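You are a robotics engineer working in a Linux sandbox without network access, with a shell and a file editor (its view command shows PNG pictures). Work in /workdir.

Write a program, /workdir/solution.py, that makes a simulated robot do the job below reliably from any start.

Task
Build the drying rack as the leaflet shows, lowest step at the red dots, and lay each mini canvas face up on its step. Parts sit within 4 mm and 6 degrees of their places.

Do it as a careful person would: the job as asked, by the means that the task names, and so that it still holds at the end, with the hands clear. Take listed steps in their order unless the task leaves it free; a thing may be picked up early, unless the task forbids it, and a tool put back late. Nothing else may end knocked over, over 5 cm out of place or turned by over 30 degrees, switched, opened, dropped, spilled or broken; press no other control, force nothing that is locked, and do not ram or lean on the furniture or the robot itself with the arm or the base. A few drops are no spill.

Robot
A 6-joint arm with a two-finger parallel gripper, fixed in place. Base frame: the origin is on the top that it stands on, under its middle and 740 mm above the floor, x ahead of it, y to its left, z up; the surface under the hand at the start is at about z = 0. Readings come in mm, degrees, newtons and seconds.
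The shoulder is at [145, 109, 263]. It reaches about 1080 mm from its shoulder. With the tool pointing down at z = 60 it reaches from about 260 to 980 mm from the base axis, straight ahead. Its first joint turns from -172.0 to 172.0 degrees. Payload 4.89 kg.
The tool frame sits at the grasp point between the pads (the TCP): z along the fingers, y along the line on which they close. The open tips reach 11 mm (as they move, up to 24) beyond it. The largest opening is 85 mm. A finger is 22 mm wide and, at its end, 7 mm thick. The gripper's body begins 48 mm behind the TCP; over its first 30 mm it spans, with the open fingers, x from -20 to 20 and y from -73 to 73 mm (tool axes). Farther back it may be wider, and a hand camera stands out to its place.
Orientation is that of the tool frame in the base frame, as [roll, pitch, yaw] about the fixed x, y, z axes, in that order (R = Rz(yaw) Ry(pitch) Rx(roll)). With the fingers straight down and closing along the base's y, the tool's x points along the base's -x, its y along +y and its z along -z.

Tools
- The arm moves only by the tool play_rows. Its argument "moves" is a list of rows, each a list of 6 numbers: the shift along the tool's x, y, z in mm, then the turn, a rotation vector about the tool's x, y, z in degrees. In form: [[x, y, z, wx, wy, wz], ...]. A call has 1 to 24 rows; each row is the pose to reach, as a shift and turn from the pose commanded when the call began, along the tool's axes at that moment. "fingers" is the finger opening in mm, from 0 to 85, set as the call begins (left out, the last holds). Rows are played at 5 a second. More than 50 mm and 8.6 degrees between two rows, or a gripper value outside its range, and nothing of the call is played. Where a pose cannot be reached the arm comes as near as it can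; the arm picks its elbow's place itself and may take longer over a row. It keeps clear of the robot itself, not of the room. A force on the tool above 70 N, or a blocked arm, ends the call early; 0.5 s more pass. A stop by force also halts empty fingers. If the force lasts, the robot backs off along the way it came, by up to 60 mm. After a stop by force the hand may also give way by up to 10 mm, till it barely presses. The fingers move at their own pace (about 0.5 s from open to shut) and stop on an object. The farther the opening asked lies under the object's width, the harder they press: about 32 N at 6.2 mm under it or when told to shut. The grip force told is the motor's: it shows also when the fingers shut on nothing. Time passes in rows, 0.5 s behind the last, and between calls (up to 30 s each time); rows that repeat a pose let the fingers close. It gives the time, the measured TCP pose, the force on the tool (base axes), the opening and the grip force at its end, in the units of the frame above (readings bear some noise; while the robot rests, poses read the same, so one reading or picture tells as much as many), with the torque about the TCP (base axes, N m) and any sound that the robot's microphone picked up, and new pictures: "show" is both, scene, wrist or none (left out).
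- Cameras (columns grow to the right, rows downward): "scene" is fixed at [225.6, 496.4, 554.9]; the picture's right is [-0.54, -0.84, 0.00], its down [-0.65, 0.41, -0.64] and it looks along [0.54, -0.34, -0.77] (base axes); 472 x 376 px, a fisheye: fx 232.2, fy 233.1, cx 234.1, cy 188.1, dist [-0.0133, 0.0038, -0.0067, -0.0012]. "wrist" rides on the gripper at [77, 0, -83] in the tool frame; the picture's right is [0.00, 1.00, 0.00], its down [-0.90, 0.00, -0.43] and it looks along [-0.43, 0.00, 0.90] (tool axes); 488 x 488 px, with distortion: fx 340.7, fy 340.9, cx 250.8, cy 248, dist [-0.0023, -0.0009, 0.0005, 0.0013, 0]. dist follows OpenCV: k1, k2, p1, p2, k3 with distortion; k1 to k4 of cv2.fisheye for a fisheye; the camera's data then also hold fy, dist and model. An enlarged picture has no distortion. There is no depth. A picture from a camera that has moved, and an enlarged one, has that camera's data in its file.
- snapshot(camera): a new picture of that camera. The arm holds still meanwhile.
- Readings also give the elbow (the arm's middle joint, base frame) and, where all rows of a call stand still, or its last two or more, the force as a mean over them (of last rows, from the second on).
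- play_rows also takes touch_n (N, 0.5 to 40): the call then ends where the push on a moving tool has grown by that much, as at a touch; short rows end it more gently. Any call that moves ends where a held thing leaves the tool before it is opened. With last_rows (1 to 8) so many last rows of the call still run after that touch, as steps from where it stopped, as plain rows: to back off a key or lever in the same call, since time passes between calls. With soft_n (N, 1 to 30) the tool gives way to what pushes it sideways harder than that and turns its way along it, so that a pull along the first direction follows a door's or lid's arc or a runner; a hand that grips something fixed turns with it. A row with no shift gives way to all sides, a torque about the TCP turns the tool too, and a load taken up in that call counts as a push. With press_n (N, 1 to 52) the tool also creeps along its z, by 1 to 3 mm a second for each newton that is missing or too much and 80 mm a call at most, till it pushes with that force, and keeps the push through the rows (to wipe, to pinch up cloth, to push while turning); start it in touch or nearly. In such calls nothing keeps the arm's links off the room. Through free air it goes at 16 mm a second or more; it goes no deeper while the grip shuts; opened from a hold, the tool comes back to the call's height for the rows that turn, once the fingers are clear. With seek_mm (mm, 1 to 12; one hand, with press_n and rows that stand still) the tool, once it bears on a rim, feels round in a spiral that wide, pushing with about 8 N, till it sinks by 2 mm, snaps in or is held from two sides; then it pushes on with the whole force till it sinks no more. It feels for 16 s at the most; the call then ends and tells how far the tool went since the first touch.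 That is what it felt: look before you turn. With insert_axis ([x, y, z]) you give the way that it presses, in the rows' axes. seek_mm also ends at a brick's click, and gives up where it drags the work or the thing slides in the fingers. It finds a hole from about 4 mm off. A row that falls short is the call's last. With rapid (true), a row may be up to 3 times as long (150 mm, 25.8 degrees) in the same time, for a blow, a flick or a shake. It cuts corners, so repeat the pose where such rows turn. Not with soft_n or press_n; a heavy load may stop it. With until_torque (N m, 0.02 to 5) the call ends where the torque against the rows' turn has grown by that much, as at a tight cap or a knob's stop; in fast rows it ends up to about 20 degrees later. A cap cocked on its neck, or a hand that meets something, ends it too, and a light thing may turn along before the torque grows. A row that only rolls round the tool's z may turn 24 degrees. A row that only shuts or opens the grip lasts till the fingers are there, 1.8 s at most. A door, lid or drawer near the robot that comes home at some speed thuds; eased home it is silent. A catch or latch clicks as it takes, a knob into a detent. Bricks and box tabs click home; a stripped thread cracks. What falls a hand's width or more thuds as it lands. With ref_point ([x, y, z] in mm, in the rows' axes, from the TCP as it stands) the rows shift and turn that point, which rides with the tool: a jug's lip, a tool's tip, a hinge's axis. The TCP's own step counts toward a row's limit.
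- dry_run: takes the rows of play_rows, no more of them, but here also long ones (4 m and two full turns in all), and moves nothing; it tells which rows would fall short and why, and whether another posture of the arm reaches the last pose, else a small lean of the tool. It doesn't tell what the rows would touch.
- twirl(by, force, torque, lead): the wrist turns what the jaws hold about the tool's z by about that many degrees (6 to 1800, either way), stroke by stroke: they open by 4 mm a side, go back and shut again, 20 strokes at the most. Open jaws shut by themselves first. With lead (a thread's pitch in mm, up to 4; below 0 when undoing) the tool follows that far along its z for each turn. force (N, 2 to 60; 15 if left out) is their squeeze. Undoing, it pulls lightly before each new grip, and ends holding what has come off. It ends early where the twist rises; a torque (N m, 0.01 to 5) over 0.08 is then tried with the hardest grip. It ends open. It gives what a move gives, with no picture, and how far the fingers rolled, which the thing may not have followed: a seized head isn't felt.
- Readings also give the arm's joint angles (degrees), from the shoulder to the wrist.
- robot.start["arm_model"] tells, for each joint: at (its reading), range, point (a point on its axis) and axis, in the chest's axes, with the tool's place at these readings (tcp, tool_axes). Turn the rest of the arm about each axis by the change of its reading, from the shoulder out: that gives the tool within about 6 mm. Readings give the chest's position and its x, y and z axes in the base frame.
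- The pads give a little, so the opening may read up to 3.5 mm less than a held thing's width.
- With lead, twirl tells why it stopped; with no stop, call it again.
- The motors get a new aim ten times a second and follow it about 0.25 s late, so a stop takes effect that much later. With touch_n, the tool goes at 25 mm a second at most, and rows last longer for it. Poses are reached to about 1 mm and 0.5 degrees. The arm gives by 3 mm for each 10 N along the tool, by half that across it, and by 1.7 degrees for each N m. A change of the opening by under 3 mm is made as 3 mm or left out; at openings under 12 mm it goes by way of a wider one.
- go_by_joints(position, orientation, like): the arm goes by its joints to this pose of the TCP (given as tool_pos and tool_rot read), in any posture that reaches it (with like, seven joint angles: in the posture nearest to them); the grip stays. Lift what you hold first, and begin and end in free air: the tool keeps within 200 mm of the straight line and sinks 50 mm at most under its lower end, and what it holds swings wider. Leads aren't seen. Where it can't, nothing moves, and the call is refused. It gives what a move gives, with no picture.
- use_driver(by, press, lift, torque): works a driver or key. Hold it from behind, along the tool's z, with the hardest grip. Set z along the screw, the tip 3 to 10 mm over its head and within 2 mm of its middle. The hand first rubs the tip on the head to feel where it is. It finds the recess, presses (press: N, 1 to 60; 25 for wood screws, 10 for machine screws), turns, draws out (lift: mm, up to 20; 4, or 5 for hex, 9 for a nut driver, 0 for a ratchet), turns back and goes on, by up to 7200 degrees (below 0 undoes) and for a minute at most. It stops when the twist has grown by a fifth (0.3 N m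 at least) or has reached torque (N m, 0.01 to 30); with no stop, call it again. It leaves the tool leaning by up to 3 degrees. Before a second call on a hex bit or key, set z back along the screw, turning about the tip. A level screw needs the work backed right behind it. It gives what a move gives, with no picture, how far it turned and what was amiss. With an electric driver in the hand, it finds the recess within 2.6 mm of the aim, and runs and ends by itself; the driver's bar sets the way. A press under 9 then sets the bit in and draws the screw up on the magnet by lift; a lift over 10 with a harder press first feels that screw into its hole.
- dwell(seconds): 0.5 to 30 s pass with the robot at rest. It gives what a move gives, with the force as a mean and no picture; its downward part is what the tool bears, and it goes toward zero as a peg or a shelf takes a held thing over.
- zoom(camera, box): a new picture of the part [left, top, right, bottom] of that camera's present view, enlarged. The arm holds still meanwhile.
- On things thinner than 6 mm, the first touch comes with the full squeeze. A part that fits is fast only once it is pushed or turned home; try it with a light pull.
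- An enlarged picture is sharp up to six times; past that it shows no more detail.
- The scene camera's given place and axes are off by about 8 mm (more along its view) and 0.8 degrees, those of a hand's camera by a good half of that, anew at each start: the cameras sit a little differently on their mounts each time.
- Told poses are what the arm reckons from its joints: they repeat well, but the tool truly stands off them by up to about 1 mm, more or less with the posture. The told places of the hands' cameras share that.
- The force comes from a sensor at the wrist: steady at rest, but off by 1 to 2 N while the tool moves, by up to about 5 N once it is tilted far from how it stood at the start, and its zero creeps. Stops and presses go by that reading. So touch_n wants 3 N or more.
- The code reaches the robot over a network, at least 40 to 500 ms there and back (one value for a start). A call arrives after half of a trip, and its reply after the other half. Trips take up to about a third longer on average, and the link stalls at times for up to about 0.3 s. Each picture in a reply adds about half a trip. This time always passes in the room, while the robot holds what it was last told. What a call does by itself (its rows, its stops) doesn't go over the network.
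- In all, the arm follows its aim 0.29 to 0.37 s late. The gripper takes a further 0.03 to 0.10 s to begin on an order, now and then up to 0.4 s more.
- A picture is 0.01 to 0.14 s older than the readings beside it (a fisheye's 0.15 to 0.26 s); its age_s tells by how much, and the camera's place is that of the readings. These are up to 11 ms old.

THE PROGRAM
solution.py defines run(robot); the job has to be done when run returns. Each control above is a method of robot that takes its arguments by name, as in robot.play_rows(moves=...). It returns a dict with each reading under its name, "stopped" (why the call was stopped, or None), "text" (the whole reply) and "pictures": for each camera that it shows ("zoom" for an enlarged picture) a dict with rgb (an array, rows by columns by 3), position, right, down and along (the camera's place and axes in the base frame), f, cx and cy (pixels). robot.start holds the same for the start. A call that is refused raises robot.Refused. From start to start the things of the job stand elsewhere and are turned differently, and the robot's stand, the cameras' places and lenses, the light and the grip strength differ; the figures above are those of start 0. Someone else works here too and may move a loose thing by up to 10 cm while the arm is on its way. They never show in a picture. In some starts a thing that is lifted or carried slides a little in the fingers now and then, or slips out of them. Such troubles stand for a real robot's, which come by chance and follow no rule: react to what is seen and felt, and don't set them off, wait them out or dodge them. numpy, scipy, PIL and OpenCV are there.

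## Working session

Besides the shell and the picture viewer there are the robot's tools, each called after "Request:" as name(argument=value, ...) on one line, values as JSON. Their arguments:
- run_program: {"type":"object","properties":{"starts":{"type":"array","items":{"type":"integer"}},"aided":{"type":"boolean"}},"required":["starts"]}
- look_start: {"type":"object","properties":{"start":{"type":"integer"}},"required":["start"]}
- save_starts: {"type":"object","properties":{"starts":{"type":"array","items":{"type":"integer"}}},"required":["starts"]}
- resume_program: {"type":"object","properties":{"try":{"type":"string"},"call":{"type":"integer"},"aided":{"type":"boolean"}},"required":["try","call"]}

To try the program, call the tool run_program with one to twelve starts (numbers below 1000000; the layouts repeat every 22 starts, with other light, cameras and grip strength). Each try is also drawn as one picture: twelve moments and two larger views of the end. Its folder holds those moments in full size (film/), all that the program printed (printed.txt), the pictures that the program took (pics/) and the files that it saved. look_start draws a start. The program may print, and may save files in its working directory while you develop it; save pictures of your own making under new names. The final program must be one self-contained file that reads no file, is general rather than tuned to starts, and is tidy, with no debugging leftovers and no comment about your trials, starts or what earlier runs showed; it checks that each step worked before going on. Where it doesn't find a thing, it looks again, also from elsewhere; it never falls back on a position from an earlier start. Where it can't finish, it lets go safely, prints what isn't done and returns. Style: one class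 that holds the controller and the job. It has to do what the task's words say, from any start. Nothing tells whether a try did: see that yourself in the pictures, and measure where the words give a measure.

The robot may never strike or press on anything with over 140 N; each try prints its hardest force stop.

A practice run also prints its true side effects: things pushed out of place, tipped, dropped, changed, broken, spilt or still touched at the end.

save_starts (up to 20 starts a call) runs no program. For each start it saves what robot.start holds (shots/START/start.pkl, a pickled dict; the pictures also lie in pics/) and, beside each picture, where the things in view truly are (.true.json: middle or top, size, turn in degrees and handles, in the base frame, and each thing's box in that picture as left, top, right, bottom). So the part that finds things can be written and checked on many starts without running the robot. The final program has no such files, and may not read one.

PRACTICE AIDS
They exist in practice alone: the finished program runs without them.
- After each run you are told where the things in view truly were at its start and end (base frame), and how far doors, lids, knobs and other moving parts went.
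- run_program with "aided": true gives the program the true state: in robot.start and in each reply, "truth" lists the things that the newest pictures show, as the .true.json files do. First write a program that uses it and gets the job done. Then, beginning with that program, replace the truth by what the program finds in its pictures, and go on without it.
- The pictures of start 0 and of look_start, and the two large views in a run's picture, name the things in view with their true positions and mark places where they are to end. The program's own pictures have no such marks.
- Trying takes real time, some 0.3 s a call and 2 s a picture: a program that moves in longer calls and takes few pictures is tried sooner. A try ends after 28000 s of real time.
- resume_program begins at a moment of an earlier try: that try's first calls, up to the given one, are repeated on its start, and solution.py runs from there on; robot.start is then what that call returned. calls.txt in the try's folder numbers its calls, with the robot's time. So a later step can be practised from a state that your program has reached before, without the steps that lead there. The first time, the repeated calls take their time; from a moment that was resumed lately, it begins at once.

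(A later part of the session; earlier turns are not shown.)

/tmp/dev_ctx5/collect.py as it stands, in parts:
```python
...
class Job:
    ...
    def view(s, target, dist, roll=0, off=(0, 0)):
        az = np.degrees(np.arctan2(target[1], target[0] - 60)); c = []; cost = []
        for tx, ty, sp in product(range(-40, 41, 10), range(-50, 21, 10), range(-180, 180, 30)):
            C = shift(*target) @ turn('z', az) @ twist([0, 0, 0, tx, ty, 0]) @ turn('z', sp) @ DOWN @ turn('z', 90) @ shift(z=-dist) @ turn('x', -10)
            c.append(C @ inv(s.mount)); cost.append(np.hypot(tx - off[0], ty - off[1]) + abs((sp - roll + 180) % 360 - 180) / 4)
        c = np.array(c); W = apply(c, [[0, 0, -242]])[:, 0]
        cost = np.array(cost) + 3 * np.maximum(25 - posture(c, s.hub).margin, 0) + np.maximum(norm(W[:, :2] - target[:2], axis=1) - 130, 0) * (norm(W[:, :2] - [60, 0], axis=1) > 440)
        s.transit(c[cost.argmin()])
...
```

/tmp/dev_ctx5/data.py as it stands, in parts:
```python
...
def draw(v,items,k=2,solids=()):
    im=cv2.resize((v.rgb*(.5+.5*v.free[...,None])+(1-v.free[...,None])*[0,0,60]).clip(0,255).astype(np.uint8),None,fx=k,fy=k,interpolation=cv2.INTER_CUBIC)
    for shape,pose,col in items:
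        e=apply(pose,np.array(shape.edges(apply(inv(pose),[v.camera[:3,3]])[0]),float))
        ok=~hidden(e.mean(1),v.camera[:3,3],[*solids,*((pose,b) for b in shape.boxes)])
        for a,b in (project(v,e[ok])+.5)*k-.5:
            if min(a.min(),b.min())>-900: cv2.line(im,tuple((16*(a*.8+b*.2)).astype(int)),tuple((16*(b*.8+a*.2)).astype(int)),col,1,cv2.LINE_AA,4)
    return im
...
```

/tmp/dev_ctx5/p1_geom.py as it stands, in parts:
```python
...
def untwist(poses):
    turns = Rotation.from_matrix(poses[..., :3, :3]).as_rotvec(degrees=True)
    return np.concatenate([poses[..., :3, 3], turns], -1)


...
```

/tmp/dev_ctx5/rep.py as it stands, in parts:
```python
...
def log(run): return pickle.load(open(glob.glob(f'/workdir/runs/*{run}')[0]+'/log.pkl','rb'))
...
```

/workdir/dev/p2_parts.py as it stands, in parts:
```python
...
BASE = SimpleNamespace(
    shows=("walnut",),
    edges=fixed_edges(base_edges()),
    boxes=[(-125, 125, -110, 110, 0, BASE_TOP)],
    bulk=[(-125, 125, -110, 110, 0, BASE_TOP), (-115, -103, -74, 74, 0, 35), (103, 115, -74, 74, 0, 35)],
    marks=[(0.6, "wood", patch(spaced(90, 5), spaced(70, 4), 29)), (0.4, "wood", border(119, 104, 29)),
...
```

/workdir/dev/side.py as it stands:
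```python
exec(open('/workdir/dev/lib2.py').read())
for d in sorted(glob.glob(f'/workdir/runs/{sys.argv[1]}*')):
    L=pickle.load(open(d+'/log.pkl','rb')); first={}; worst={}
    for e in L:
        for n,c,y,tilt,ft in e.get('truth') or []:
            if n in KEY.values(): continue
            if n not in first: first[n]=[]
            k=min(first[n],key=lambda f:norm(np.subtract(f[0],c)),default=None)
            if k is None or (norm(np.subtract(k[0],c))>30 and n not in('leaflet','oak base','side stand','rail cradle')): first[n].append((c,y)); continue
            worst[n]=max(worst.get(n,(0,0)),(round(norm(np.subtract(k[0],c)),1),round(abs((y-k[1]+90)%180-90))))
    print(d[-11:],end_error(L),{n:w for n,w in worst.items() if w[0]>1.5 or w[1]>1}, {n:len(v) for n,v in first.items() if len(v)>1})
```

Request:
run_program(starts=[105,127,84,85,88,89,90,91], aided=true)

```text
start 105: the program ran to its end; ended at 1293 s after 547 calls; force stops 0; side effects: none; picture: runs/042_start105/film.png
truly, at the start (base frame, mm): drip tray middle [92.0, -297.0, 15.0], turned -137.0 degrees; stepped side middle [434.0, -50.0, 72.0], turned -133.0 degrees; stepped side middle [404.0, -83.0, 72.0], turned -133.0 degrees; wooden rail middle [400.0, 195.0, 14.0], turned -110.0 degrees; wooden rail middle [434.0, 183.0, 14.0], turned -110.0 degrees; wooden rail middle [468.0, 170.0, 14.0], turned -110.0 degrees; wooden rail middle [501.0, 158.0, 14.0], turned -110.0 degrees; wooden rail middle [535.0, 145.0, 14.0], turned -110.0 degrees; wooden rail middle [569.0, 133.0, 14.0], turned -110.0 degrees; green mini canvas middle [35.0, -494.0, 9.0], turned -99.0 degrees; violet mini canvas middle [-167.0, -351.0, 9.0], turned 17.0 degrees; side stand middle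 [419.0, -67.0, 13.0], turned -133.0 degrees; rail cradle middle [484.0, 164.0, 7.0], turned -20.0 degrees; oak base middle [267.0, -172.0, 18.0], turned -135.0 degrees; leaflet middle [395.0, -413.0, 133.0], turned -136.0 degrees
truly, at the end (base frame, mm): drip tray middle [297.0, -201.0, 44.0], turned -135.0 degrees; stepped side middle [359.0, -139.0, 77.0], turned -135.0 degrees; stepped side middle [234.0, -264.0, 77.0], turned -135.0 degrees; wooden rail middle [285.0, -191.0, 107.0], turned 45.0 degrees; wooden rail middle [234.0, -139.0, 77.0], turned 45.0 degrees; wooden rail middle [257.0, -162.0, 77.0], turned 45.0 degrees; wooden rail middle [308.0, -213.0, 107.0], turned 45.0 degrees; wooden rail middle [337.0, -241.0, 137.0], turned 45.0 degrees; wooden rail middle [359.0, -263.0, 137.0], turned 45.0 degrees; green mini canvas middle [245.0, -151.0, 91.0], turned -135.0 degrees; magenta mini canvas middle [296.0, -202.0, 121.0], turned -135.0 degrees; violet mini canvas middle [-257.0, -283.0, 9.0], turned -16.0 degrees; oak base middle [296.0, -202.0, 18.0], turned -135.0 degrees
Taking up the violet canvas again: the violet canvas is not where it was
Taking up the violet canvas again: the violet canvas cannot be gripped
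Not in place: violet canvas

start 127: the program ran to its end; ended at 3500 s after 1610 calls; force stops 2, the hardest at 70 N; side effects: none; picture: runs/042_start127/film.png
truly, at the start (base frame, mm): drip tray middle [92.0, -297.0, 15.0], turned -137.0 degrees; stepped side middle [434.0, -50.0, 72.0], turned -133.0 degrees; stepped side middle [404.0, -83.0, 72.0], turned -133.0 degrees; wooden rail middle [400.0, 195.0, 14.0], turned -110.0 degrees; wooden rail middle [434.0, 183.0, 14.0], turned -110.0 degrees; wooden rail middle [468.0, 170.0, 14.0], turned -110.0 degrees; wooden rail middle [501.0, 158.0, 14.0], turned -110.0 degrees; wooden rail middle [535.0, 145.0, 14.0], turned -110.0 degrees; wooden rail middle [569.0, 133.0, 14.0], turned -110.0 degrees; magenta mini canvas middle [140.0, -601.0, 9.0], turned -126.0 degrees; violet mini canvas middle [-167.0, -351.0, 9.0], turned 17.0 degrees; leaflet middle [395.0, -413.0, 133.0], turned -136.0 degrees
truly, at the end (base frame, mm): drip tray middle [294.0, -200.0, 44.0], turned -135.0 degrees; stepped side middle [434.0, -50.0, 72.0], turned -133.0 degrees; stepped side middle [359.0, -140.0, 85.0], turned -135.0 degrees; wooden rail middle [400.0, 195.0, 14.0], turned -110.0 degrees; wooden rail middle [434.0, 183.0, 14.0], turned -110.0 degrees; wooden rail middle [468.0, 170.0, 14.0], turned -110.0 degrees; wooden rail middle [501.0, 158.0, 14.0], turned -110.0 degrees; wooden rail middle [535.0, 145.0, 14.0], turned -110.0 degrees; wooden rail middle [569.0, 133.0, 14.0], turned -110.0 degrees; green mini canvas middle [35.0, -494.0, 9.0], turned -99.0 degrees; magenta mini canvas middle [140.0, -601.0, 9.0], turned -126.0 degrees; violet mini canvas middle [-167.0, -351.0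, 9.0], turned 17.0 degrees; leaflet middle [395.0, -413.0, 133.0], turned -136.0 degrees; oak base middle [292.0, -198.0, 18.0], turned -135.0 degrees; side stand middle [419.0, -67.0, 13.0], turned -133.0 degrees
Looking round: the base or its red dots cannot be made out
Taking up the tray again: the tray does not go down in its place
Taking up the tray again: the tray is not where it was
Taking up the tray again: the tray does not go down in its place
Not in place: side, side, rail, rail, rail, rail, rail, rail, green canvas, magenta canvas, violet canvas

start 84: the program ran to its end; ended at 788 s after 412 calls; force stops 0; side effects: none; picture: runs/042_start84/film.png
truly, at the start (base frame, mm): drip tray middle [325.0, -549.0, 15.0], turned -94.0 degrees; stepped side middle [287.0, -124.0, 72.0], turned -93.0 degrees; stepped side middle [285.0, -168.0, 72.0], turned -93.0 degrees; wooden rail middle [370.0, 5.0, 14.0], turned -63.0 degrees; wooden rail middle [403.0, 21.0, 14.0], turned -63.0 degrees; wooden rail middle [435.0, 38.0, 14.0], turned -63.0 degrees; wooden rail middle [467.0, 54.0, 14.0], turned -63.0 degrees; wooden rail middle [499.0, 70.0, 14.0], turned -63.0 degrees; wooden rail middle [531.0, 86.0, 14.0], turned -63.0 degrees; magenta mini canvas middle [473.0, -730.0, 9.0], turned 159.0 degrees; oak base middle [310.0, -333.0, 18.0], turned -90.0 degrees; side stand middle [286.0, -146.0, 13.0], turned -93.0 degrees; leaflet middle [562.0, -380.0, 133.0], turned -88.0 degrees
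truly, at the end (base frame, mm): drip tray middle [312.0, -333.0, 44.0], turned -90.0 degrees; stepped side middle [310.0, -245.0, 77.0], turned -90.0 degrees; stepped side middle [310.0, -421.0, 77.0], turned -90.0 degrees; wooden rail middle [222.0, -333.0, 77.0], turned 90.0 degrees; wooden rail middle [254.0, -333.0, 77.0], turned 90.0 degrees; wooden rail middle [294.0, -333.0, 107.0], turned -90.0 degrees; wooden rail middle [326.0, -333.0, 107.0], turned 90.0 degrees; wooden rail middle [366.0, -333.0, 137.0], turned 90.0 degrees; wooden rail middle [398.0, -333.0, 137.0], turned 90.0 degrees; green mini canvas middle [238.0, -333.0, 91.0], turned -90.0 degrees; magenta mini canvas middle [310.0, -333.0, 121.0], turned -90.0 degrees; violet mini canvas middle [382.0, -333.0, 151.0], turned -90.0 degrees; oak base middle [310.0, -333.0, 18.0], turned -90.0 degrees; leaflet middle [562.0, -380.0, 133.0], turned -88.0 degrees; side stand middle [286.0, -146.0, 13.0], turned -93.0 degrees
The rack is built and the canvases lie on it.

start 85: the program ran to its end; ended at 1149 s after 554 calls; force stops 0; side effects: none; picture: runs/042_start85/film.png
truly, at the start (base frame, mm): drip tray middle [393.0, 31.0, 15.0], turned -37.0 degrees; stepped side middle [61.0, 310.0, 72.0], turned -60.0 degrees; stepped side middle [84.0, 271.0, 72.0], turned -60.0 degrees; wooden rail middle [-11.0, 468.0, 14.0], turned -53.0 degrees; wooden rail middle [17.0, 489.0, 14.0], turned -53.0 degrees; wooden rail middle [46.0, 511.0, 14.0], turned -53.0 degrees; wooden rail middle [75.0, 533.0, 14.0], turned -53.0 degrees; wooden rail middle [103.0, 555.0, 14.0], turned -53.0 degrees; wooden rail middle [132.0, 577.0, 14.0], turned -53.0 degrees; green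 mini canvas middle [563.0, -59.0, 9.0], turned -39.0 degrees; magenta mini canvas middle [661.0, 32.0, 9.0], turned 35.0 degrees; violet mini canvas middle [462.0, -248.0, 9.0], turned -90.0 degrees; leaflet middle [463.0, 357.0, 133.0], turned -43.0 degrees; oak base middle [243.0, 196.0, 18.0], turned -45.0 degrees
truly, at the end (base frame, mm): drip tray middle [242.0, 195.0, 44.0], turned -46.0 degrees; stepped side middle [180.0, 258.0, 77.0], turned -45.0 degrees; stepped side middle [305.0, 134.0, 77.0], turned -45.0 degrees; wooden rail middle [231.0, 185.0, 107.0], turned 135.0 degrees; wooden rail middle [180.0, 134.0, 77.0], turned 135.0 degrees; wooden rail middle [203.0, 157.0, 77.0], turned 135.0 degrees; wooden rail middle [254.0, 208.0, 107.0], turned 135.0 degrees; wooden rail middle [282.0, 236.0, 137.0], turned 135.0 degrees; wooden rail middle [305.0, 259.0, 137.0], turned 135.0 degrees; green mini canvas middle [191.0, 145.0, 91.0], turned -45.0 degrees; magenta mini canvas middle [243.0, 197.0, 121.0], turned -45.0 degrees; violet mini canvas middle [294.0, 247.0, 151.0], turned -45.0 degrees; leaflet middle [463.0, 357.0, 133.0], turned -43.0 degrees; oak base middle [243.0, 196.0, 18.0], turned -45.0 degrees; side stand middle [72.0, 290.0, 13.0], turned -60.0 degrees
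Taking up the rail again: the rail does not go down in its place
Taking up the rail again: the rail slipped out
Taking up the green canvas again: the green canvas slipped out
The rack is built and the canvases lie on it.

start 88: the program ran to its end; ended at 800 s after 410 calls; force stops 0; side effects: none; picture: runs/042_start88/film.png
truly, at the start (base frame, mm): drip tray middle [315.0, -144.0, 15.0], turned -88.0 degrees; stepped side middle [327.0, 279.0, 72.0], turned -106.0 degrees; stepped side middle [315.0, 236.0, 72.0], turned -106.0 degrees; wooden rail middle [235.0, 481.0, 14.0], turned -104.0 degrees; wooden rail middle [270.0, 472.0, 14.0], turned -104.0 degrees; wooden rail middle [305.0, 463.0, 14.0], turned -104.0 degrees; wooden rail middle [340.0, 454.0, 14.0], turned -104.0 degrees; wooden rail middle [375.0, 445.0, 14.0], turned -104.0 degrees; wooden rail middle [410.0, 437.0, 14.0], turned -104.0 degrees; green mini canvas middle [357.0, -340.0, 9.0], turned -122.0 degrees; magenta mini canvas middle [546.0, -328.0, 9.0], turned -19.0 degrees; violet mini canvas middle [236.0, -345.0, 9.0], turned -96.0 degrees; side stand middle [321.0, 257.0, 13.0], turned -106.0 degrees; leaflet middle [563.0, -11.0, 133.0], turned -86.0 degrees; rail cradle middle [323.0, 459.0, 7.0], turned -14.0 degrees; oak base middle [310.0, 67.0, 18.0], turned -90.0 degrees
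truly, at the end (base frame, mm): drip tray middle [310.0, 67.0, 44.0], turned -90.0 degrees; stepped side middle [310.0, 155.0, 77.0], turned -90.0 degrees; stepped side middle [310.0, -21.0, 77.0], turned -90.0 degrees; wooden rail middle [398.0, 67.0, 137.0], turned 90.0 degrees; wooden rail middle [365.0, 67.0, 137.0], turned 90.0 degrees; wooden rail middle [326.0, 68.0, 107.0], turned 90.0 degrees; wooden rail middle [294.0, 67.0, 107.0], turned 90.0 degrees; wooden rail middle [254.0, 67.0, 77.0], turned 90.0 degrees; wooden rail middle [222.0, 67.0, 77.0], turned 90.0 degrees; green mini canvas middle [239.0, 67.0, 91.0], turned -90.0 degrees; magenta mini canvas middle [311.0, 67.0, 121.0], turned -90.0 degrees; violet mini canvas middle [382.0, 67.0, 151.0], turned -90.0 degrees; leaflet middle [563.0, -11.0, 133.0], turned -86.0 degrees; oak base middle [310.0, 67.0, 18.0], turned -90.0 degrees; side stand middle [320.0, 257.0, 13.0], turned -106.0 degrees
The rack is built and the canvases lie on it.

start 89: the program ran to its end; ended at 762 s after 409 calls; force stops 0; side effects: none; picture: runs/042_start89/film.png
truly, at the start (base frame, mm): drip tray middle [284.0, -355.0, 15.0], turned -101.0 degrees; stepped side middle [352.0, 75.0, 72.0], turned -97.0 degrees; stepped side middle [347.0, 30.0, 72.0], turned -97.0 degrees; wooden rail middle [254.0, 231.0, 14.0], turned -69.0 degrees; wooden rail middle [288.0, 244.0, 14.0], turned -69.0 degrees; wooden rail middle [321.0, 257.0, 14.0], turned -69.0 degrees; wooden rail middle [355.0, 270.0, 14.0], turned -69.0 degrees; wooden rail middle [388.0, 283.0, 14.0], turned -69.0 degrees; wooden rail middle [422.0, 296.0, 14.0], turned -69.0 degrees; green mini canvas middle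 [382.0, -583.0, 9.0], turned -75.0 degrees; magenta mini canvas middle [531.0, -543.0, 9.0], turned -53.0 degrees; violet mini canvas middle [209.0, -552.0, 9.0], turned -127.0 degrees; leaflet middle [579.0, -214.0, 133.0], turned -90.0 degrees; oak base middle [310.0, -133.0, 18.0], turned -90.0 degrees
truly, at the end (base frame, mm): drip tray middle [309.0, -133.0, 44.0], turned -90.0 degrees; stepped side middle [310.0, -45.0, 77.0], turned -90.0 degrees; stepped side middle [310.0, -221.0, 77.0], turned -90.0 degrees; wooden rail middle [222.0, -133.0, 77.0], turned 90.0 degrees; wooden rail middle [254.0, -133.0, 77.0], turned -90.0 degrees; wooden rail middle [294.0, -133.0, 107.0], turned 90.0 degrees; wooden rail middle [326.0, -133.0, 107.0], turned 90.0 degrees; wooden rail middle [366.0, -134.0, 137.0], turned 90.0 degrees; wooden rail middle [398.0, -133.0, 137.0], turned 90.0 degrees; green mini canvas middle [238.0, -134.0, 91.0], turned -90.0 degrees; magenta mini canvas middle [311.0, -134.0, 121.0], turned -90.0 degrees; violet mini canvas middle [382.0, -133.0, 151.0], turned -90.0 degrees; leaflet middle [579.0, -214.0, 133.0], turned -90.0 degrees; oak base middle [310.0, -133.0, 18.0], turned -90.0 degrees; side stand middle [349.0, 52.0, 13.0], turned -97.0 degrees
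The rack is built and the canvases lie on it.

start 90: the program ran to its end; ended at 852 s after 435 calls; force stops 0; side effects: none; picture: runs/042_start90/film.png
truly, at the start (base frame, mm): drip tray middle [490.0, 1.0, 15.0], turned -42.0 degrees; stepped side middle [209.0, 300.0, 72.0], turned -51.0 degrees; stepped side middle [237.0, 265.0, 72.0], turned -51.0 degrees; wooden rail middle [8.0, 410.0, 14.0], turned -61.0 degrees; wooden rail middle [39.0, 427.0, 14.0], turned -61.0 degrees; wooden rail middle [71.0, 444.0, 14.0], turned -61.0 degrees; wooden rail middle [103.0, 462.0, 14.0], turned -61.0 degrees; wooden rail middle [134.0, 479.0, 14.0], turned -61.0 degrees; wooden rail middle [166.0, 496.0, 14.0], turned -61.0 degrees; green mini canvas middle [696.0, -157.0, 9.0], turned 162.0 degrees; violet mini canvas middle [406.0, -219.0, 9.0], turned -161.0 degrees; side stand middle [223.0, 283.0, 13.0], turned -51.0 degrees; rail cradle middle [87.0, 453.0, 7.0], turned 29.0 degrees; oak base middle [313.0, 125.0, 18.0], turned -45.0 degrees; leaflet middle [549.0, 276.0, 133.0], turned -45.0 degrees
truly, at the end (base frame, mm): drip tray middle [312.0, 125.0, 44.0], turned 135.0 degrees; stepped side middle [251.0, 187.0, 77.0], turned -45.0 degrees; stepped side middle [375.0, 63.0, 77.0], turned -45.0 degrees; wooden rail middle [376.0, 187.0, 137.0], turned 135.0 degrees; wooden rail middle [352.0, 165.0, 137.0], turned 135.0 degrees; wooden rail middle [325.0, 137.0, 107.0], turned 135.0 degrees; wooden rail middle [274.0, 86.0, 77.0], turned 135.0 degrees; wooden rail middle [251.0, 63.0, 77.0], turned 135.0 degrees; wooden rail middle [301.0, 114.0, 107.0], turned 135.0 degrees; green mini canvas middle [262.0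, 74.0, 91.0], turned -45.0 degrees; magenta mini canvas middle [313.0, 125.0, 121.0], turned -45.0 degrees; violet mini canvas middle [365.0, 176.0, 151.0], turned -45.0 degrees; leaflet middle [549.0, 276.0, 133.0], turned -45.0 degrees; oak base middle [313.0, 125.0, 18.0], turned -45.0 degrees; side stand middle [223.0, 283.0, 13.0], turned -51.0 degrees
Taking up the magenta canvas again: the magenta canvas is not where it was
The rack is built and the canvases lie on it.

start 91: the program ran to its end; ended at 1247 s after 513 calls; force stops 0; side effects: none; picture: runs/042_start91/film.png
truly, at the start (base frame, mm): drip tray middle [230.0, -359.0, 15.0], turned -98.0 degrees; stepped side middle [302.0, 84.0, 72.0], turned -86.0 degrees; stepped side middle [306.0, 39.0, 72.0], turned -86.0 degrees; wooden rail middle [181.0, 329.0, 14.0], turned -126.0 degrees; wooden rail middle [211.0, 308.0, 14.0], turned -126.0 degrees; wooden rail middle [240.0, 287.0, 14.0], turned -126.0 degrees; wooden rail middle [269.0, 266.0, 14.0], turned -126.0 degrees; wooden rail middle [298.0, 245.0, 14.0], turned -126.0 degrees; wooden rail middle [327.0, 224.0, 14.0], turned -126.0 degrees; green mini canvas middle [365.0, -560.0, 9.0], turned -94.0 degrees; magenta mini canvas middle [575.0, -435.0, 9.0], turned -56.0 degrees; oak base middle [310.0, -133.0, 18.0], turned -90.0 degrees; leaflet middle [573.0, -95.0, 133.0], turned -87.0 degrees
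truly, at the end (base frame, mm): drip tray middle [309.0, -132.0, 44.0], turned -90.0 degrees; stepped side middle [310.0, -45.0, 77.0], turned -90.0 degrees; stepped side middle [310.0, -221.0, 77.0], turned -90.0 degrees; wooden rail middle [398.0, -133.0, 137.0], turned 90.0 degrees; wooden rail middle [366.0, -133.0, 137.0], turned 90.0 degrees; wooden rail middle [326.0, -133.0, 107.0], turned 90.0 degrees; wooden rail middle [294.0, -133.0, 107.0], turned 90.0 degrees; wooden rail middle [254.0, -133.0, 77.0], turned 90.0 degrees; wooden rail middle [222.0, -133.0, 77.0], turned 90.0 degrees; green mini canvas middle [238.0, -132.0, 91.0], turned -90.0 degrees; magenta mini canvas middle [310.0, -133.0, 121.0], turned -90.0 degrees; violet mini canvas middle [383.0, -132.0, 151.0], turned -90.0 degrees; oak base middle [310.0, -133.0, 18.0], turned -90.0 degrees; leaflet middle [573.0, -95.0, 133.0], turned -87.0 degrees; side stand middle [304.0, 61.0, 13.0], turned -86.0 degrees
Taking up the rail again: the rail does not go down in its place
The rack is built and the canvases lie on it.
```

```bash
cd /workdir; python3 dev/side.py 042; python3 dev/rep.py b 042 | cut -c1-700; cat > /tmp/a.py <<'E'
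exec(open('/workdir/dev/lib2.py').read())
L=log('042_start127')
for i,e in enumerate(L):
    if e['f'] in('find_rack','slide_base'): print(i,e['f'],e['err'],e['x']['rack'] is not None and untwist(e['x']['rack']) if isinstance(e['x'],dict) else e['x'], untwist(e['x']['mount']) if isinstance(e['x'],dict) and 'mount' in e['x'] else '')
E
python3 /tmp/a.py
```

```text
42_start105 END 11 seen worst 621.2 violet canvas {'oak base': (np.float64(41.7), 0), 'leaflet': (np.float64(2.8), 0)} {}
42_start127 END 11 seen worst 539.2 violet canvas {'oak base': (np.float64(36.1), 0)} {}
042_start84 END 12 seen worst 2.0 tray {} {'canvas peg': 2}
042_start85 END 12 seen worst 1.4 tray {} {'canvas peg': 3}
042_start88 END 12 seen worst 1.1 magenta canvas {} {'canvas peg': 4}
042_start89 END 12 seen worst 1.5 magenta canvas {} {'canvas peg': 4}
042_start90 END 12 seen worst 1.2 violet canvas {} {'canvas peg': 4}
042_start91 END 12 seen worst 1.5 violet canvas {} {'canvas peg': 4}
042_start105 t1293 END 11 seen worst 621.2 violet canvas tray..... z0.2 | side... z-0.3 | side... z-0.8 | rail... z0.2 | rail... z-0.3 | rail... z0.3 | rail... z-0.8 | rail... z-0.5 | rail... z0.1 | gree... z0.1 | mage... z-0.5 | viol. <<712 the violet canvas is not where it was')>> | viol rec. <<767 the violet canvas is not where it was')>> | viol rec <<817 the violet canvas is not where it was')>> | viol!5 rec <<864 he violet canvas cannot be gripped')>> | viol rec <<905 he violet canvas cannot be gripped')>> | viol rec <<946 he violet canvas cannot be gripped')>>
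042_start127 t3499 END 11 seen worst 539.2 violet canvas tray..... (hand q0.53/0.67 [-0.2 0.3 1.5 p-0.2 y1.0])............ z44.8 <<315 the tray does not go down in its place')>> | tray (hand q0.23/0.43 [0.1 0.1 5.8 p-11.5 y6.5])...... z2.0. (hand q0.22/0.34 [-0.3 0.0 1.8 p-0.0 y5.8])........ (hand q0.46/0.54 [-4.9 -0.2 7.7 p3.9 y5.7]).... z45.1 <<435 the tray does not go down in its place')>> | tray (hand q0.20/0.18 [-2.9 -0.0 3.9 p0.6 y6.2]).. z0.7. (hand q0.26/0.24 [-2.2 -0.3 3.8 p-0.3 y5.7]) (hand q0.44/0.52 [-5.7 -0.4 4.5 p6.8 y6.0])............ z45.1 <<548 the tray does not go down in its place')>> | tray (hand q0.23/0.22 [-5.9 -0.4 9.7 p-0.1 y7.1]).... z1.9. (hand q0.27/0.34 [-1.9 0.2 
042_start84 t788 END 12 seen worst 2.0 tray tray... z0.6 | side... z-0.6 | side... z11.8 | rail... z-0.0 | rail... z0.0 | rail... z0.5 | rail... z-0.0 | rail... z-0.3 | rail... z-0.2 | gree... z-0.1 | mage... z0.1 | viol... z0.1
042_start85 t1148 END 12 seen worst 1.4 tray tray... z-1.4 | side... z1.3 | side... z-0.8 | rail... z-1.0 | rail... z-0.3 | rail... z-0.1 | rail. (hand q0.29/0.37 [-19.0 -0.4 20.3 p-0.0 y0.1]) <<454 the rail does not go down in its place')>> | rail (hand q0.31/0.39 [-19.0 -0.4 20.3 p-0.0 y0.1]) rec..... z-0.9 | rail... z-0.5 | rail. <<651 the rail slipped out')>> | rail rec... z-0.2 | gree. <<812 the green canvas slipped out')>> | gree rec... z-0.0 | mage... z0.3 | viol. (hand q0.54/0.78 [-0.1 0.8 0.6 p0.3 y0.3]).. z-0.1
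042_start88 t800 END 12 seen worst 1.1 magenta canvas tray... z-0.1 | side... z11.7 | side... z-1.0 | rail... z-0.5 | rail... z-0.7 | rail... z0.2 | rail... z-0.3 | rail... z-0.6 | rail... z-1.0 | gree... z-0.1 | mage... z-0.3 | viol... z-0.4
042_start89 t762 END 12 seen worst 1.5 magenta canvas tray... z-1.6 | side... z11.1 | side... z-0.1 | rail... z0.6 | rail... z-0.5 | rail... z-0.4 | rail... z0.4 | rail... z-0.4 | rail... z-0.2 | gree... z0.0 | mage... z0.3 | viol... z0.1
042_start90 t852 END 12 seen worst 1.2 violet canvas tray... z-1.2 | side... z-0.3 | side... z-0.4 | rail... z-0.4 | rail... z-0.1 | rail... z-0.2 | rail... z-0.2 | rail... z-0.0 | rail... z-0.4 | gree... z0.0 | mage <<641 the magenta canvas is not where it was')>> | mage rec... z-0.2 | viol... z-0.1
042_start91 t1246 END 12 seen worst 1.5 violet canvas tray... (hand q0.37/0.63 [1.4 -0.3 -0.7 p0.3 y0.0]).. z-1.5 | side... z11.3 | side... z10.6 | rail... z-0.5 | rail... z-0.3 | rail... z0.1 | rail... z0.1 | rail... z-0.6 | rail. (hand q0.26/0.36 [19.0 0.6 11.2 p0.1 y0.1]) <<553 the rail does not go down in its place')>> | rail (hand q0.26/0.32 [19.0 0.6 11.2 p0.1 y0.1]).. rec... z-0.4 | gree... z0.5 | mage... z-0.2 | viol. (hand q0.59/0.71 [-6.8 0.0 0.2 p0.1 y0.2]).. z0.1 <<861 >> | viol... z-0.1
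60 find_rack Trouble('the base or its red dots cannot be made out') False [ 76.1   0.3 -82.8 -20.1 -20.   88.3]
120 find_rack None [ 266.6 -171.4    0.4    0.    -0.   -44.9] [ 78.   -0.1 -93.  -19.7 -19.3  87.7]
226 slide_base None [ 271.  -176.     0.4    0.    -0.   -45. ] 
246 slide_base None [ 297.8 -202.7    0.4    0.    -0.   -45. ] 
```

```bash
cd /workdir; python3 dev/rep.py 042_start127 100 420 | cut -c1-170 | grep -v "search\|hunt\|'fingers" | head -80
```

```text
120 FIND_RACK t137 call 81 cpu4 
131  fit side [24, 25] q0.69 moved [ 2.2 -0.7 -0.  -0.   0.  -1. ] [-0.6 -0.6 -0.0 p0.0 y-0.0]
132  fit side [24, 25] q0.65 moved [ 2.7 -0.3 -0.   0.   0.  -1. ] [-0.1 -0.2 -0.0 p0.0 y0.0]
133 INSPECT t146 call 87 cpu1 
146  fit rail [26, 27] q0.51 moved [ 1.   0.4  0.   0.  -0.   0.9] [-2.2 0.2 -8.0 p-0.0 y-0.1]
147  fit rail [26, 27] q0.64 moved [-2.1 -3.5  0.   0.   0.   0.9] [-0.1 -0.5 0.0 p0.0 y-0.1]
148  fit rail [26, 27] q0.64 moved [-3.5  0.6  0.  -0.  -0.  -2.1] [-0.4 0.6 0.0 p-0.0 y-0.1]
149  fit rail [26, 27] q0.64 moved [ 4.6 -0.9  0.  -0.   0.  -2.1] [-0.7 -0.5 0.0 p0.0 y-0.1]
150  fit rail [26, 27] q0.65 moved [-3.5 -0.2  0.   0.  -0.  -2.1] [0.3 1.0 0.0 p-0.0 y-0.1]
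151  fit rail [26, 27] q0.46 moved [-4.1 -0.9 -0.   0.   0.   0.7] [-3.5 0.5 -8.0 p0.0 y-0.3]
152  fit rail [26, 27] q0.60 moved [-4.8  0.1  0.   0.   0.  -2.1] [-0.4 -0.6 0.0 p0.0 y-0.1]
153  fit rail [26, 27] q0.50 moved [ 0.   0.4  0.  -0.   0.   1. ] [1.9 1.1 -8.0 p0.0 y0.0]
154  fit rail [26, 27] q0.46 moved [ 1.1 -0.4 -0.  -0.   0.   0.8] [1.9 3.1 -8.0 p0.0 y-0.2]
155  fit rail [26, 27] q0.49 moved [-1.3 -0.3  0.  -0.   0.   1. ] [-1.6 0.7 -8.0 p0.0 y-0.0]
156  fit rail [26, 27] q0.46 moved [-5.7  0.2 -0.   0.   0.   1. ] [-2.7 3.5 -8.0 p0.0 y0.0]
157  fit rail [26, 27] q0.64 moved [ 0.7  0.2  0.  -0.   0.  -2.1] [-0.2 -0.1 0.0 p0.0 y-0.1]
158 INSPECT t156 call 94 cpu5 
169  fit tray [28, 29] q0.68 moved [-4.   1.8  0.  -0.   0.  -1.5] [-1.2 0.4 0.0 p0.0 y0.5]
170 INSPECT t175 call 102 cpu1 
181  fit green canvas [30, 31] q0.65 moved [ 4.2  1.2 -0.   0.   0.   3. ] [0.5 -0.6 -0.5 p0.0 y0.0]
182 INSPECT t184 call 108 cpu1 
193  fit magenta canvas [32, 33] q0.72 moved [ 2.9 -0.1  0.  -0.   0.  -2.9] [0.2 0.5 -0.5 p0.0 y0.1]
194 INSPECT t195 call 114 cpu1 
205  fit violet canvas [34, 35] q0.66 moved [ 5.7  1.1  0.  -0.   0.  -1.1] [0.0 -0.2 -0.5 p0.0 y-0.1]
206 INSPECT t205 call 120 cpu1 
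212  play {'touch_n': 5} left [-0.3 -0.3  0.3] gap 0.0 [-0.7, -0.5, 0.1]  
213  play {'touch_n': 30} left [-24.8  23.9   3.3] gap 0.0 [-0.6, -0.4, -0.6] stopped in row 17: the force on the tool 
226 SLIDE_BASE t239 call 135 cpu1 
232  play {'touch_n': 5} left [ 0.1 -0.2 -0. ] gap 0.0 [-0.6, -0.2, 0.2]  
233  play {'touch_n': 30} left [-1.2  0.4  3.2] gap 0.0 [0.1, -0.7, 1.6] stopped in row 9: the force on the tool  
246 SLIDE_BASE t276 call 151 cpu1 
247 PLAN tray True grip [ -2.2   0.  -32.2   0.   10.    0. ] to [ 297.8 -202.8   29.4    0.    -0.   -45. ] cpu0
254  fit tray [40] q0.55 moved [ 0.2  0.7 -0.  -0.  -0.  -0.2] [-0.9 1.1 0.0 p0.0 y0.4]
255  fit tray [40] q0.44 moved [-0.4 -0.1 -0.   0.  -0.  -0.1] [-9.4 0.9 0.0 p-0.0 y0.3]
257  play {'touch_n': 5} left [ 0.2  0.3 -0.2] gap 41.6 [-0.8, 0.1, 0.2]  
262  fit tray [41] q0.56 moved [ 0.2 -0.3  0.9 -0.   0.2 -0.1] [-1.0 -0.4 0.5 p0.2 y0.4]
263  fit tray [41] q0.57 moved [ 0.2 -0.3  0.8 -0.   0.4 -0.1] [-1.0 -0.4 0.4 p0.4 y0.4]
269  fit tray [42] q0.53 moved [ 1.   1.6 -0.6 -0.1 -0.3 -0.5] [0.6 1.9 4.5 p-0.5 y0.5]
270  fit tray [42] q0.67 moved [ 0.2  0.  -3.6 -0.   0.  -0.6] [-0.2 0.3 1.5 p-0.2 y0.4]
272  play {'touch_n': 15} left [ 0.2  0.3 -0.3] gap 22.0 [-0.4, -0.1, -0.3]  
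273  play {'touch_n': 5} left [ 0.3 -0.1  9.1] gap 22.0 [-0.6, -0.2, 0.9] stopped in row 9: the force on the tool  
276  fit tray [43] q0.67 moved [ 0.5  0.1 -0.  -0.  -1.8 -0.6] [0.3 0.7 4.7 p-1.6 y0.5]
277  fit tray [43] q0.67 moved [ 0.6 -0.5 -1.2 -0.2 -1.  -0.4] [0.4 0.2 3.5 p-0.8 y0.7]
279  play {'touch_n': 15} left [-0.5  0.7 -0.4] gap 22.0 [-0.5, 0.1, -0.5]  
280  play {'touch_n': 5} left [-0.5  0.1  8.9] gap 22.0 [-0.2, -0.4, 1.0] stopped in row 9: the force on the tool  
283  fit tray [44] q0.65 moved [ 0.4  0.   0.  -0.1 -1.5 -0.6] [0.5 0.3 4.8 p-1.6 y0.4]
284  fit tray [44] q0.66 moved [ 0.3 -0.   0.2  0.  -1.7 -0.6] [0.5 0.3 5.0 p-1.7 y0.4]
286  play {'touch_n': 15} left [0.3 0.4 0.3] gap 22.0 [-0.7, 0.2, -1.0]  
287  play {'touch_n': 5} left [-0.1  0.5  9. ] gap 22.0 [-0.4, 0.1, 0.9] stopped in row 9: the force on the tool  
290  fit tray [45] q0.63 moved [ 0.5  0.   0.  -0.1 -1.5 -0.6] [0.1 0.0 4.5 p-1.4 y0.4]
291  fit tray [45] q0.66 moved [ 0.4  0.   0.2 -0.  -1.7 -0.6] [0.1 0.0 4.7 p-1.6 y0.4]
293  play {'touch_n': 15} left [ 0.  -0.3 -0. ] gap 22.0 [-0.4, 0.0, -0.9]  
294  play {'touch_n': 5} left [ 0.  -0.4  9. ] gap 22.0 [0.0, -0.4, 0.5] stopped in row 9: the force on the tool  
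297  fit tray [46] q0.65 moved [ 0.3 -0.   0.1 -0.1 -1.1 -0.6] [-0.4 0.0 3.3 p-1.0 y0.4]
298  fit tray [46] q0.66 moved [ 0.3 -0.   0.2 -0.1 -1.2 -0.6] [-0.4 0.0 3.5 p-1.1 y0.3]
300  play {'touch_n': 15} left [ 0.1  0.6 -0.3] gap 22.0 [-0.4, 0.1, -1.2]  
301  play {'touch_n': 5} left [0.5 0.3 9. ] gap 22.0 [-0.4, 0.3, 1.4] stopped in row 9: the force on the tool  
304  fit tray [47] q0.63 moved [ 1.3 -0.3 -0.8 -0.1 -2.5 -0.5] [1.2 -0.2 4.7 p-2.7 y0.6]
305  fit tray [47] q0.63 moved [ 1.3 -0.4 -1.1 -0.2 -2.3 -0.5] [1.2 -0.2 4.4 p-2.5 y0.6]
307  play {'touch_n': 15} left [-0.8 -0.3 -0.2] gap 22.0 [-0.8, 0.1, -0.6]  
308  play {'touch_n': 5} left [-0.9 -0.5  8.3] gap 22.0 [-0.7, -0.2, 0.1] stopped in row 10: the force on the tool 
311  fit tray [48] q0.60 moved [ 0.5 -0.4 -0.3 -0.2 -1.9 -0.5] [0.9 0.2 3.2 p-1.7 y0.5]
312  fit tray [48] q0.60 moved [ 0.5 -0.  -1.8 -0.1 -1.  -0.4] [0.8 0.6 1.7 p-0.7 y0.6]
314 SEAT t371 call 190 cpu1  False [-0.7 -0.4 44.8]
315 DO t371 call 190 cpu13 Trouble('the tray does not go down in its place')
317  fit tray [49] q0.60 moved [-0.  -0.4 -0.  -0.2 -0.1 -0.6] [0.1 -0.5 5.2 p-1.8 y0.4]
318  fit tray [49] q0.60 moved [-0.  -0.4  0.2 -0.3 -0.2 -0.5] [0.1 -0.5 5.4 p-1.9 y0.5]
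324  fit tray [50] q0.23 moved [-0.4  1.4  0.5  0.   0.1  0.1] [0.7 1.6 11.4 p0.1 y6.6]
325  fit tray [50] q0.43 moved [ -1.2   0.   -5.   -0.  -11.4  -0.1] [0.1 0.1 5.8 p-11.5 y6.4]
328  play {'touch_n': 15} left [-0.5  0.3  0.3] gap 21.6 [-1.4, 0.7, 0.5]  
329  play {'touch_n': 5} left [0.3 0.1 8. ] gap 21.6 [-1.1, -0.2, 1.2] stopped in row 10: the force on the tool 
332  fit tray [51] q0.44 moved [ 3.9 -0.2 -0.9 -0.  -2.2 -0. ] [-0.7 -0.4 3.2 p-2.3 y6.2]
333  fit tray [51] q0.47 moved [ 2.  -0.2 -0.2 -0.   1.7  0. ] [-2.6 -0.5 3.9 p1.6 y6.2]
335  play {'touch_n': 15} left [-0.9  0.1  0.1] gap 21.6 [-1.3, 0.7, -0.8]  
336  play {'touch_n': 5} left [-0.7 -0.1  7.1] gap 21.6 [-0.8, 0.6, 1.4] stopped in row 10: the force on the tool 
339  fit tray [52] q0.48 moved [-0.  -0.2 -0.1  0.  -0.1  0.1] [-1.4 -0.0 2.8 p0.1 y6.7]
340  fit tray [52] q0.53 moved [  6.2   0.    1.5   0.  -12.5  -0.1] [4.8 0.9 4.4 p-12.3 y6.5]
342  play {'touch_n': 15} left [0.7 0.4 0.6] gap 21.6 [-1.4, 0.6, -0.3]  
343  play {'touch_n': 5} left [ 0.6 -0.1  7. ] gap 21.6 [-0.9, 0.6, 0.7] stopped in row 10: the force on the tool 
344 SEAT t426 call 207 cpu0  True [ 1.3 -1.   2. ]
```

```bash
cd /workdir; cat > /tmp/a.py <<'E'
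exec(open('/workdir/dev/lib2.py').read())
L=log('042_start127')
for i in range(207,247):
    e=L[i]
    if e['f']=='play': print(i,'play',e['x']['opt'],e['tool'][:3,3],'goal',e['x']['goal'][:3,3],(e['stopped'] or '')[:90],[t[1:4] for t in e['truth'] if t[0] in('oak base','leaflet')])
    if e['f']=='fit': print(i,'fit',e['views'],untwist(e['guess']),untwist(e['pose']),'%.2f'%e['q'])
n=0
for i,e in enumerate(L[247:],247):
    if e['f']=='fit' and e['kind']=='other' and n<8: n+=1; print(i,'fit',e['views'],untwist(e['guess']),untwist(e['pose']),'%.2f'%e['q'])
e=L[244]
ims=[draw(view(L,n),[(BASE,e['pose'],(0,255,0))],1) for n in e['views']]
cv2.imwrite('/tmp/a.png',np.hstack(ims)[...,::-1])
E
python3 /tmp/a.py
```

```text
207 play {'fingers': 0} [  -9.9 -367.6  195.1] goal [ -10.1 -367.5  195.5]  [([267.0, -172.0, 18.0], -135.0, 0), ([395.0, -413.0, 133.0], -136.0, 0)]
209 play {} [ 329.2 -234.5   94.8] goal [ 328.9 -233.5   95.6]  [([267.0, -172.0, 18.0], -135.0, 0), ([395.0, -413.0, 133.0], -136.0, 0)]
211 play {} [ 328.5 -233.6   67.7] goal [ 328.9 -233.5   67.6]  [([267.0, -172.0, 18.0], -135.0, 0), ([395.0, -413.0, 133.0], -136.0, 0)]
212 play {'touch_n': 5} [ 328.6 -233.8   55.9] goal [ 328.9 -233.5   55.6]  [([267.0, -172.0, 18.0], -135.0, 0), ([395.0, -413.0, 133.0], -136.0, 0)]
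213 play {'touch_n': 30} [ 343.1 -248.5   58.9] goal [ 367.9 -272.4   55.6] stopped in row 17: the force on the tool passed its limit at 70 N (the readings are from a [([271.0, -176.0, 18.0], -135.0, 0), ([395.0, -413.0, 133.0], -136.0, 0)]
214 play {} [ 338.7 -244.5   58.8] goal [ 338.8 -244.3   58.9]  [([271.0, -176.0, 18.0], -135.0, 0), ([395.0, -413.0, 133.0], -136.0, 0)]
215 play {} [ 339.4 -244.8  108.6] goal [ 338.8 -244.3  108.9]  [([271.0, -176.0, 18.0], -135.0, 0), ([395.0, -413.0, 133.0], -136.0, 0)]
217 play {} [ 308.4 -155.6  322.6] goal [ 307.8 -155.7  322.6]  [([271.0, -176.0, 18.0], -135.0, 0), ([395.0, -413.0, 133.0], -136.0, 0)]
221 play {} [ 317.  -267.9  304.4] goal [ 317.8 -267.7  304.4]  [([395.0, -413.0, 133.0], -136.0, 0), ([271.0, -176.0, 18.0], -135.0, 0)]
224 fit [36, 37] [ 274.1 -178.9    0.4    0.    -0.   -44.9] [ 271.  -176.     0.4    0.    -0.   -45. ] 0.79
227 play {'fingers': 0} [ 317.  -267.7  304.3] goal [ 317.  -267.9  304.4]  [([395.0, -413.0, 133.0], -136.0, 0), ([271.0, -176.0, 18.0], -135.0, 0)]
229 play {} [ 333.1 -237.9   95.3] goal [ 333.2 -238.2   95.6]  [([271.0, -176.0, 18.0], -135.0, 0), ([395.0, -413.0, 133.0], -136.0, 0)]
231 play {} [ 333.3 -238.2   67.6] goal [ 333.2 -238.2   67.6]  [([271.0, -176.0, 18.0], -135.0, 0), ([395.0, -413.0, 133.0], -136.0, 0)]
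232 play {'touch_n': 5} [ 333.3 -238.4   55.6] goal [ 333.2 -238.2   55.6]  [([271.0, -176.0, 18.0], -135.0, 0), ([395.0, -413.0, 133.0], -136.0, 0)]
233 play {'touch_n': 30} [ 366.7 -272.4   58.8] goal [ 367.9 -272.8   55.6] stopped in row 9: the force on the tool passed its limit at 70 N (the readings are from af [([292.0, -198.0, 18.0], -135.0, 0), ([395.0, -413.0, 133.0], -136.0, 0)]
234 play {} [ 362.4 -268.4   58.8] goal [ 362.5 -268.2   58.8]  [([292.0, -198.0, 18.0], -135.0, 0), ([395.0, -413.0, 133.0], -136.0, 0)]
235 play {} [ 361.7 -267.6  108.6] goal [ 362.5 -268.2  108.8]  [([292.0, -198.0, 18.0], -135.0, 0), ([395.0, -413.0, 133.0], -136.0, 0)]
237 play {} [ 330.9 -178.8  322. ] goal [ 331.7 -179.9  322.6]  [([292.0, -198.0, 18.0], -135.0, 0), ([395.0, -413.0, 133.0], -136.0, 0)]
241 play {} [ 340.5 -292.2  303.9] goal [ 340.5 -292.   304.4]  [([395.0, -413.0, 133.0], -136.0, 0), ([292.0, -198.0, 18.0], -135.0, 0)]
244 fit [38, 39] [ 297.8 -202.7    0.4    0.    -0.   -45. ] [ 297.6 -202.6    0.4    0.    -0.   -45. ] 0.66
356 fit [53, 54] [ 297.8 -202.7    0.4    0.    -0.   -45. ] [ 297.9 -202.9    0.4    0.    -0.   -45. ] 0.63
469 fit [66, 67] [ 297.8 -202.7    0.4    0.    -0.   -45. ] [ 297.8 -202.6    0.4    0.    -0.   -45. ] 0.67
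589 fit [80, 81] [ 297.8 -202.7    0.4    0.    -0.   -45. ] [ 297.6 -203.     0.4    0.    -0.   -45. ] 0.67
693 fit [93, 94] [ 297.8 -202.7    0.4    0.    -0.   -45. ] [ 297.9 -202.6    0.4    0.    -0.   -45. ] 0.65
840 fit [113, 114] [ 297.8 -202.7    0.4    0.    -0.   -45. ] [ 297.5 -202.8    0.4    0.    -0.   -44.9] 0.62
936 fit [126, 127] [ 297.8 -202.7    0.4    0.    -0.   -45. ] [ 297.7 -202.8    0.4    0.    -0.   -44.9] 0.67
1032 fit [139, 140] [ 297.8 -202.7    0.4    0.    -0.   -45. ] [ 297.6 -202.7    0.4    0.    -0.   -45. ] 0.68
1128 fit [152, 153] [ 297.8 -202.7    0.4    0.    -0.   -45. ] [ 297.8 -203.     0.4    0.    -0.   -45. ] 0.67
```

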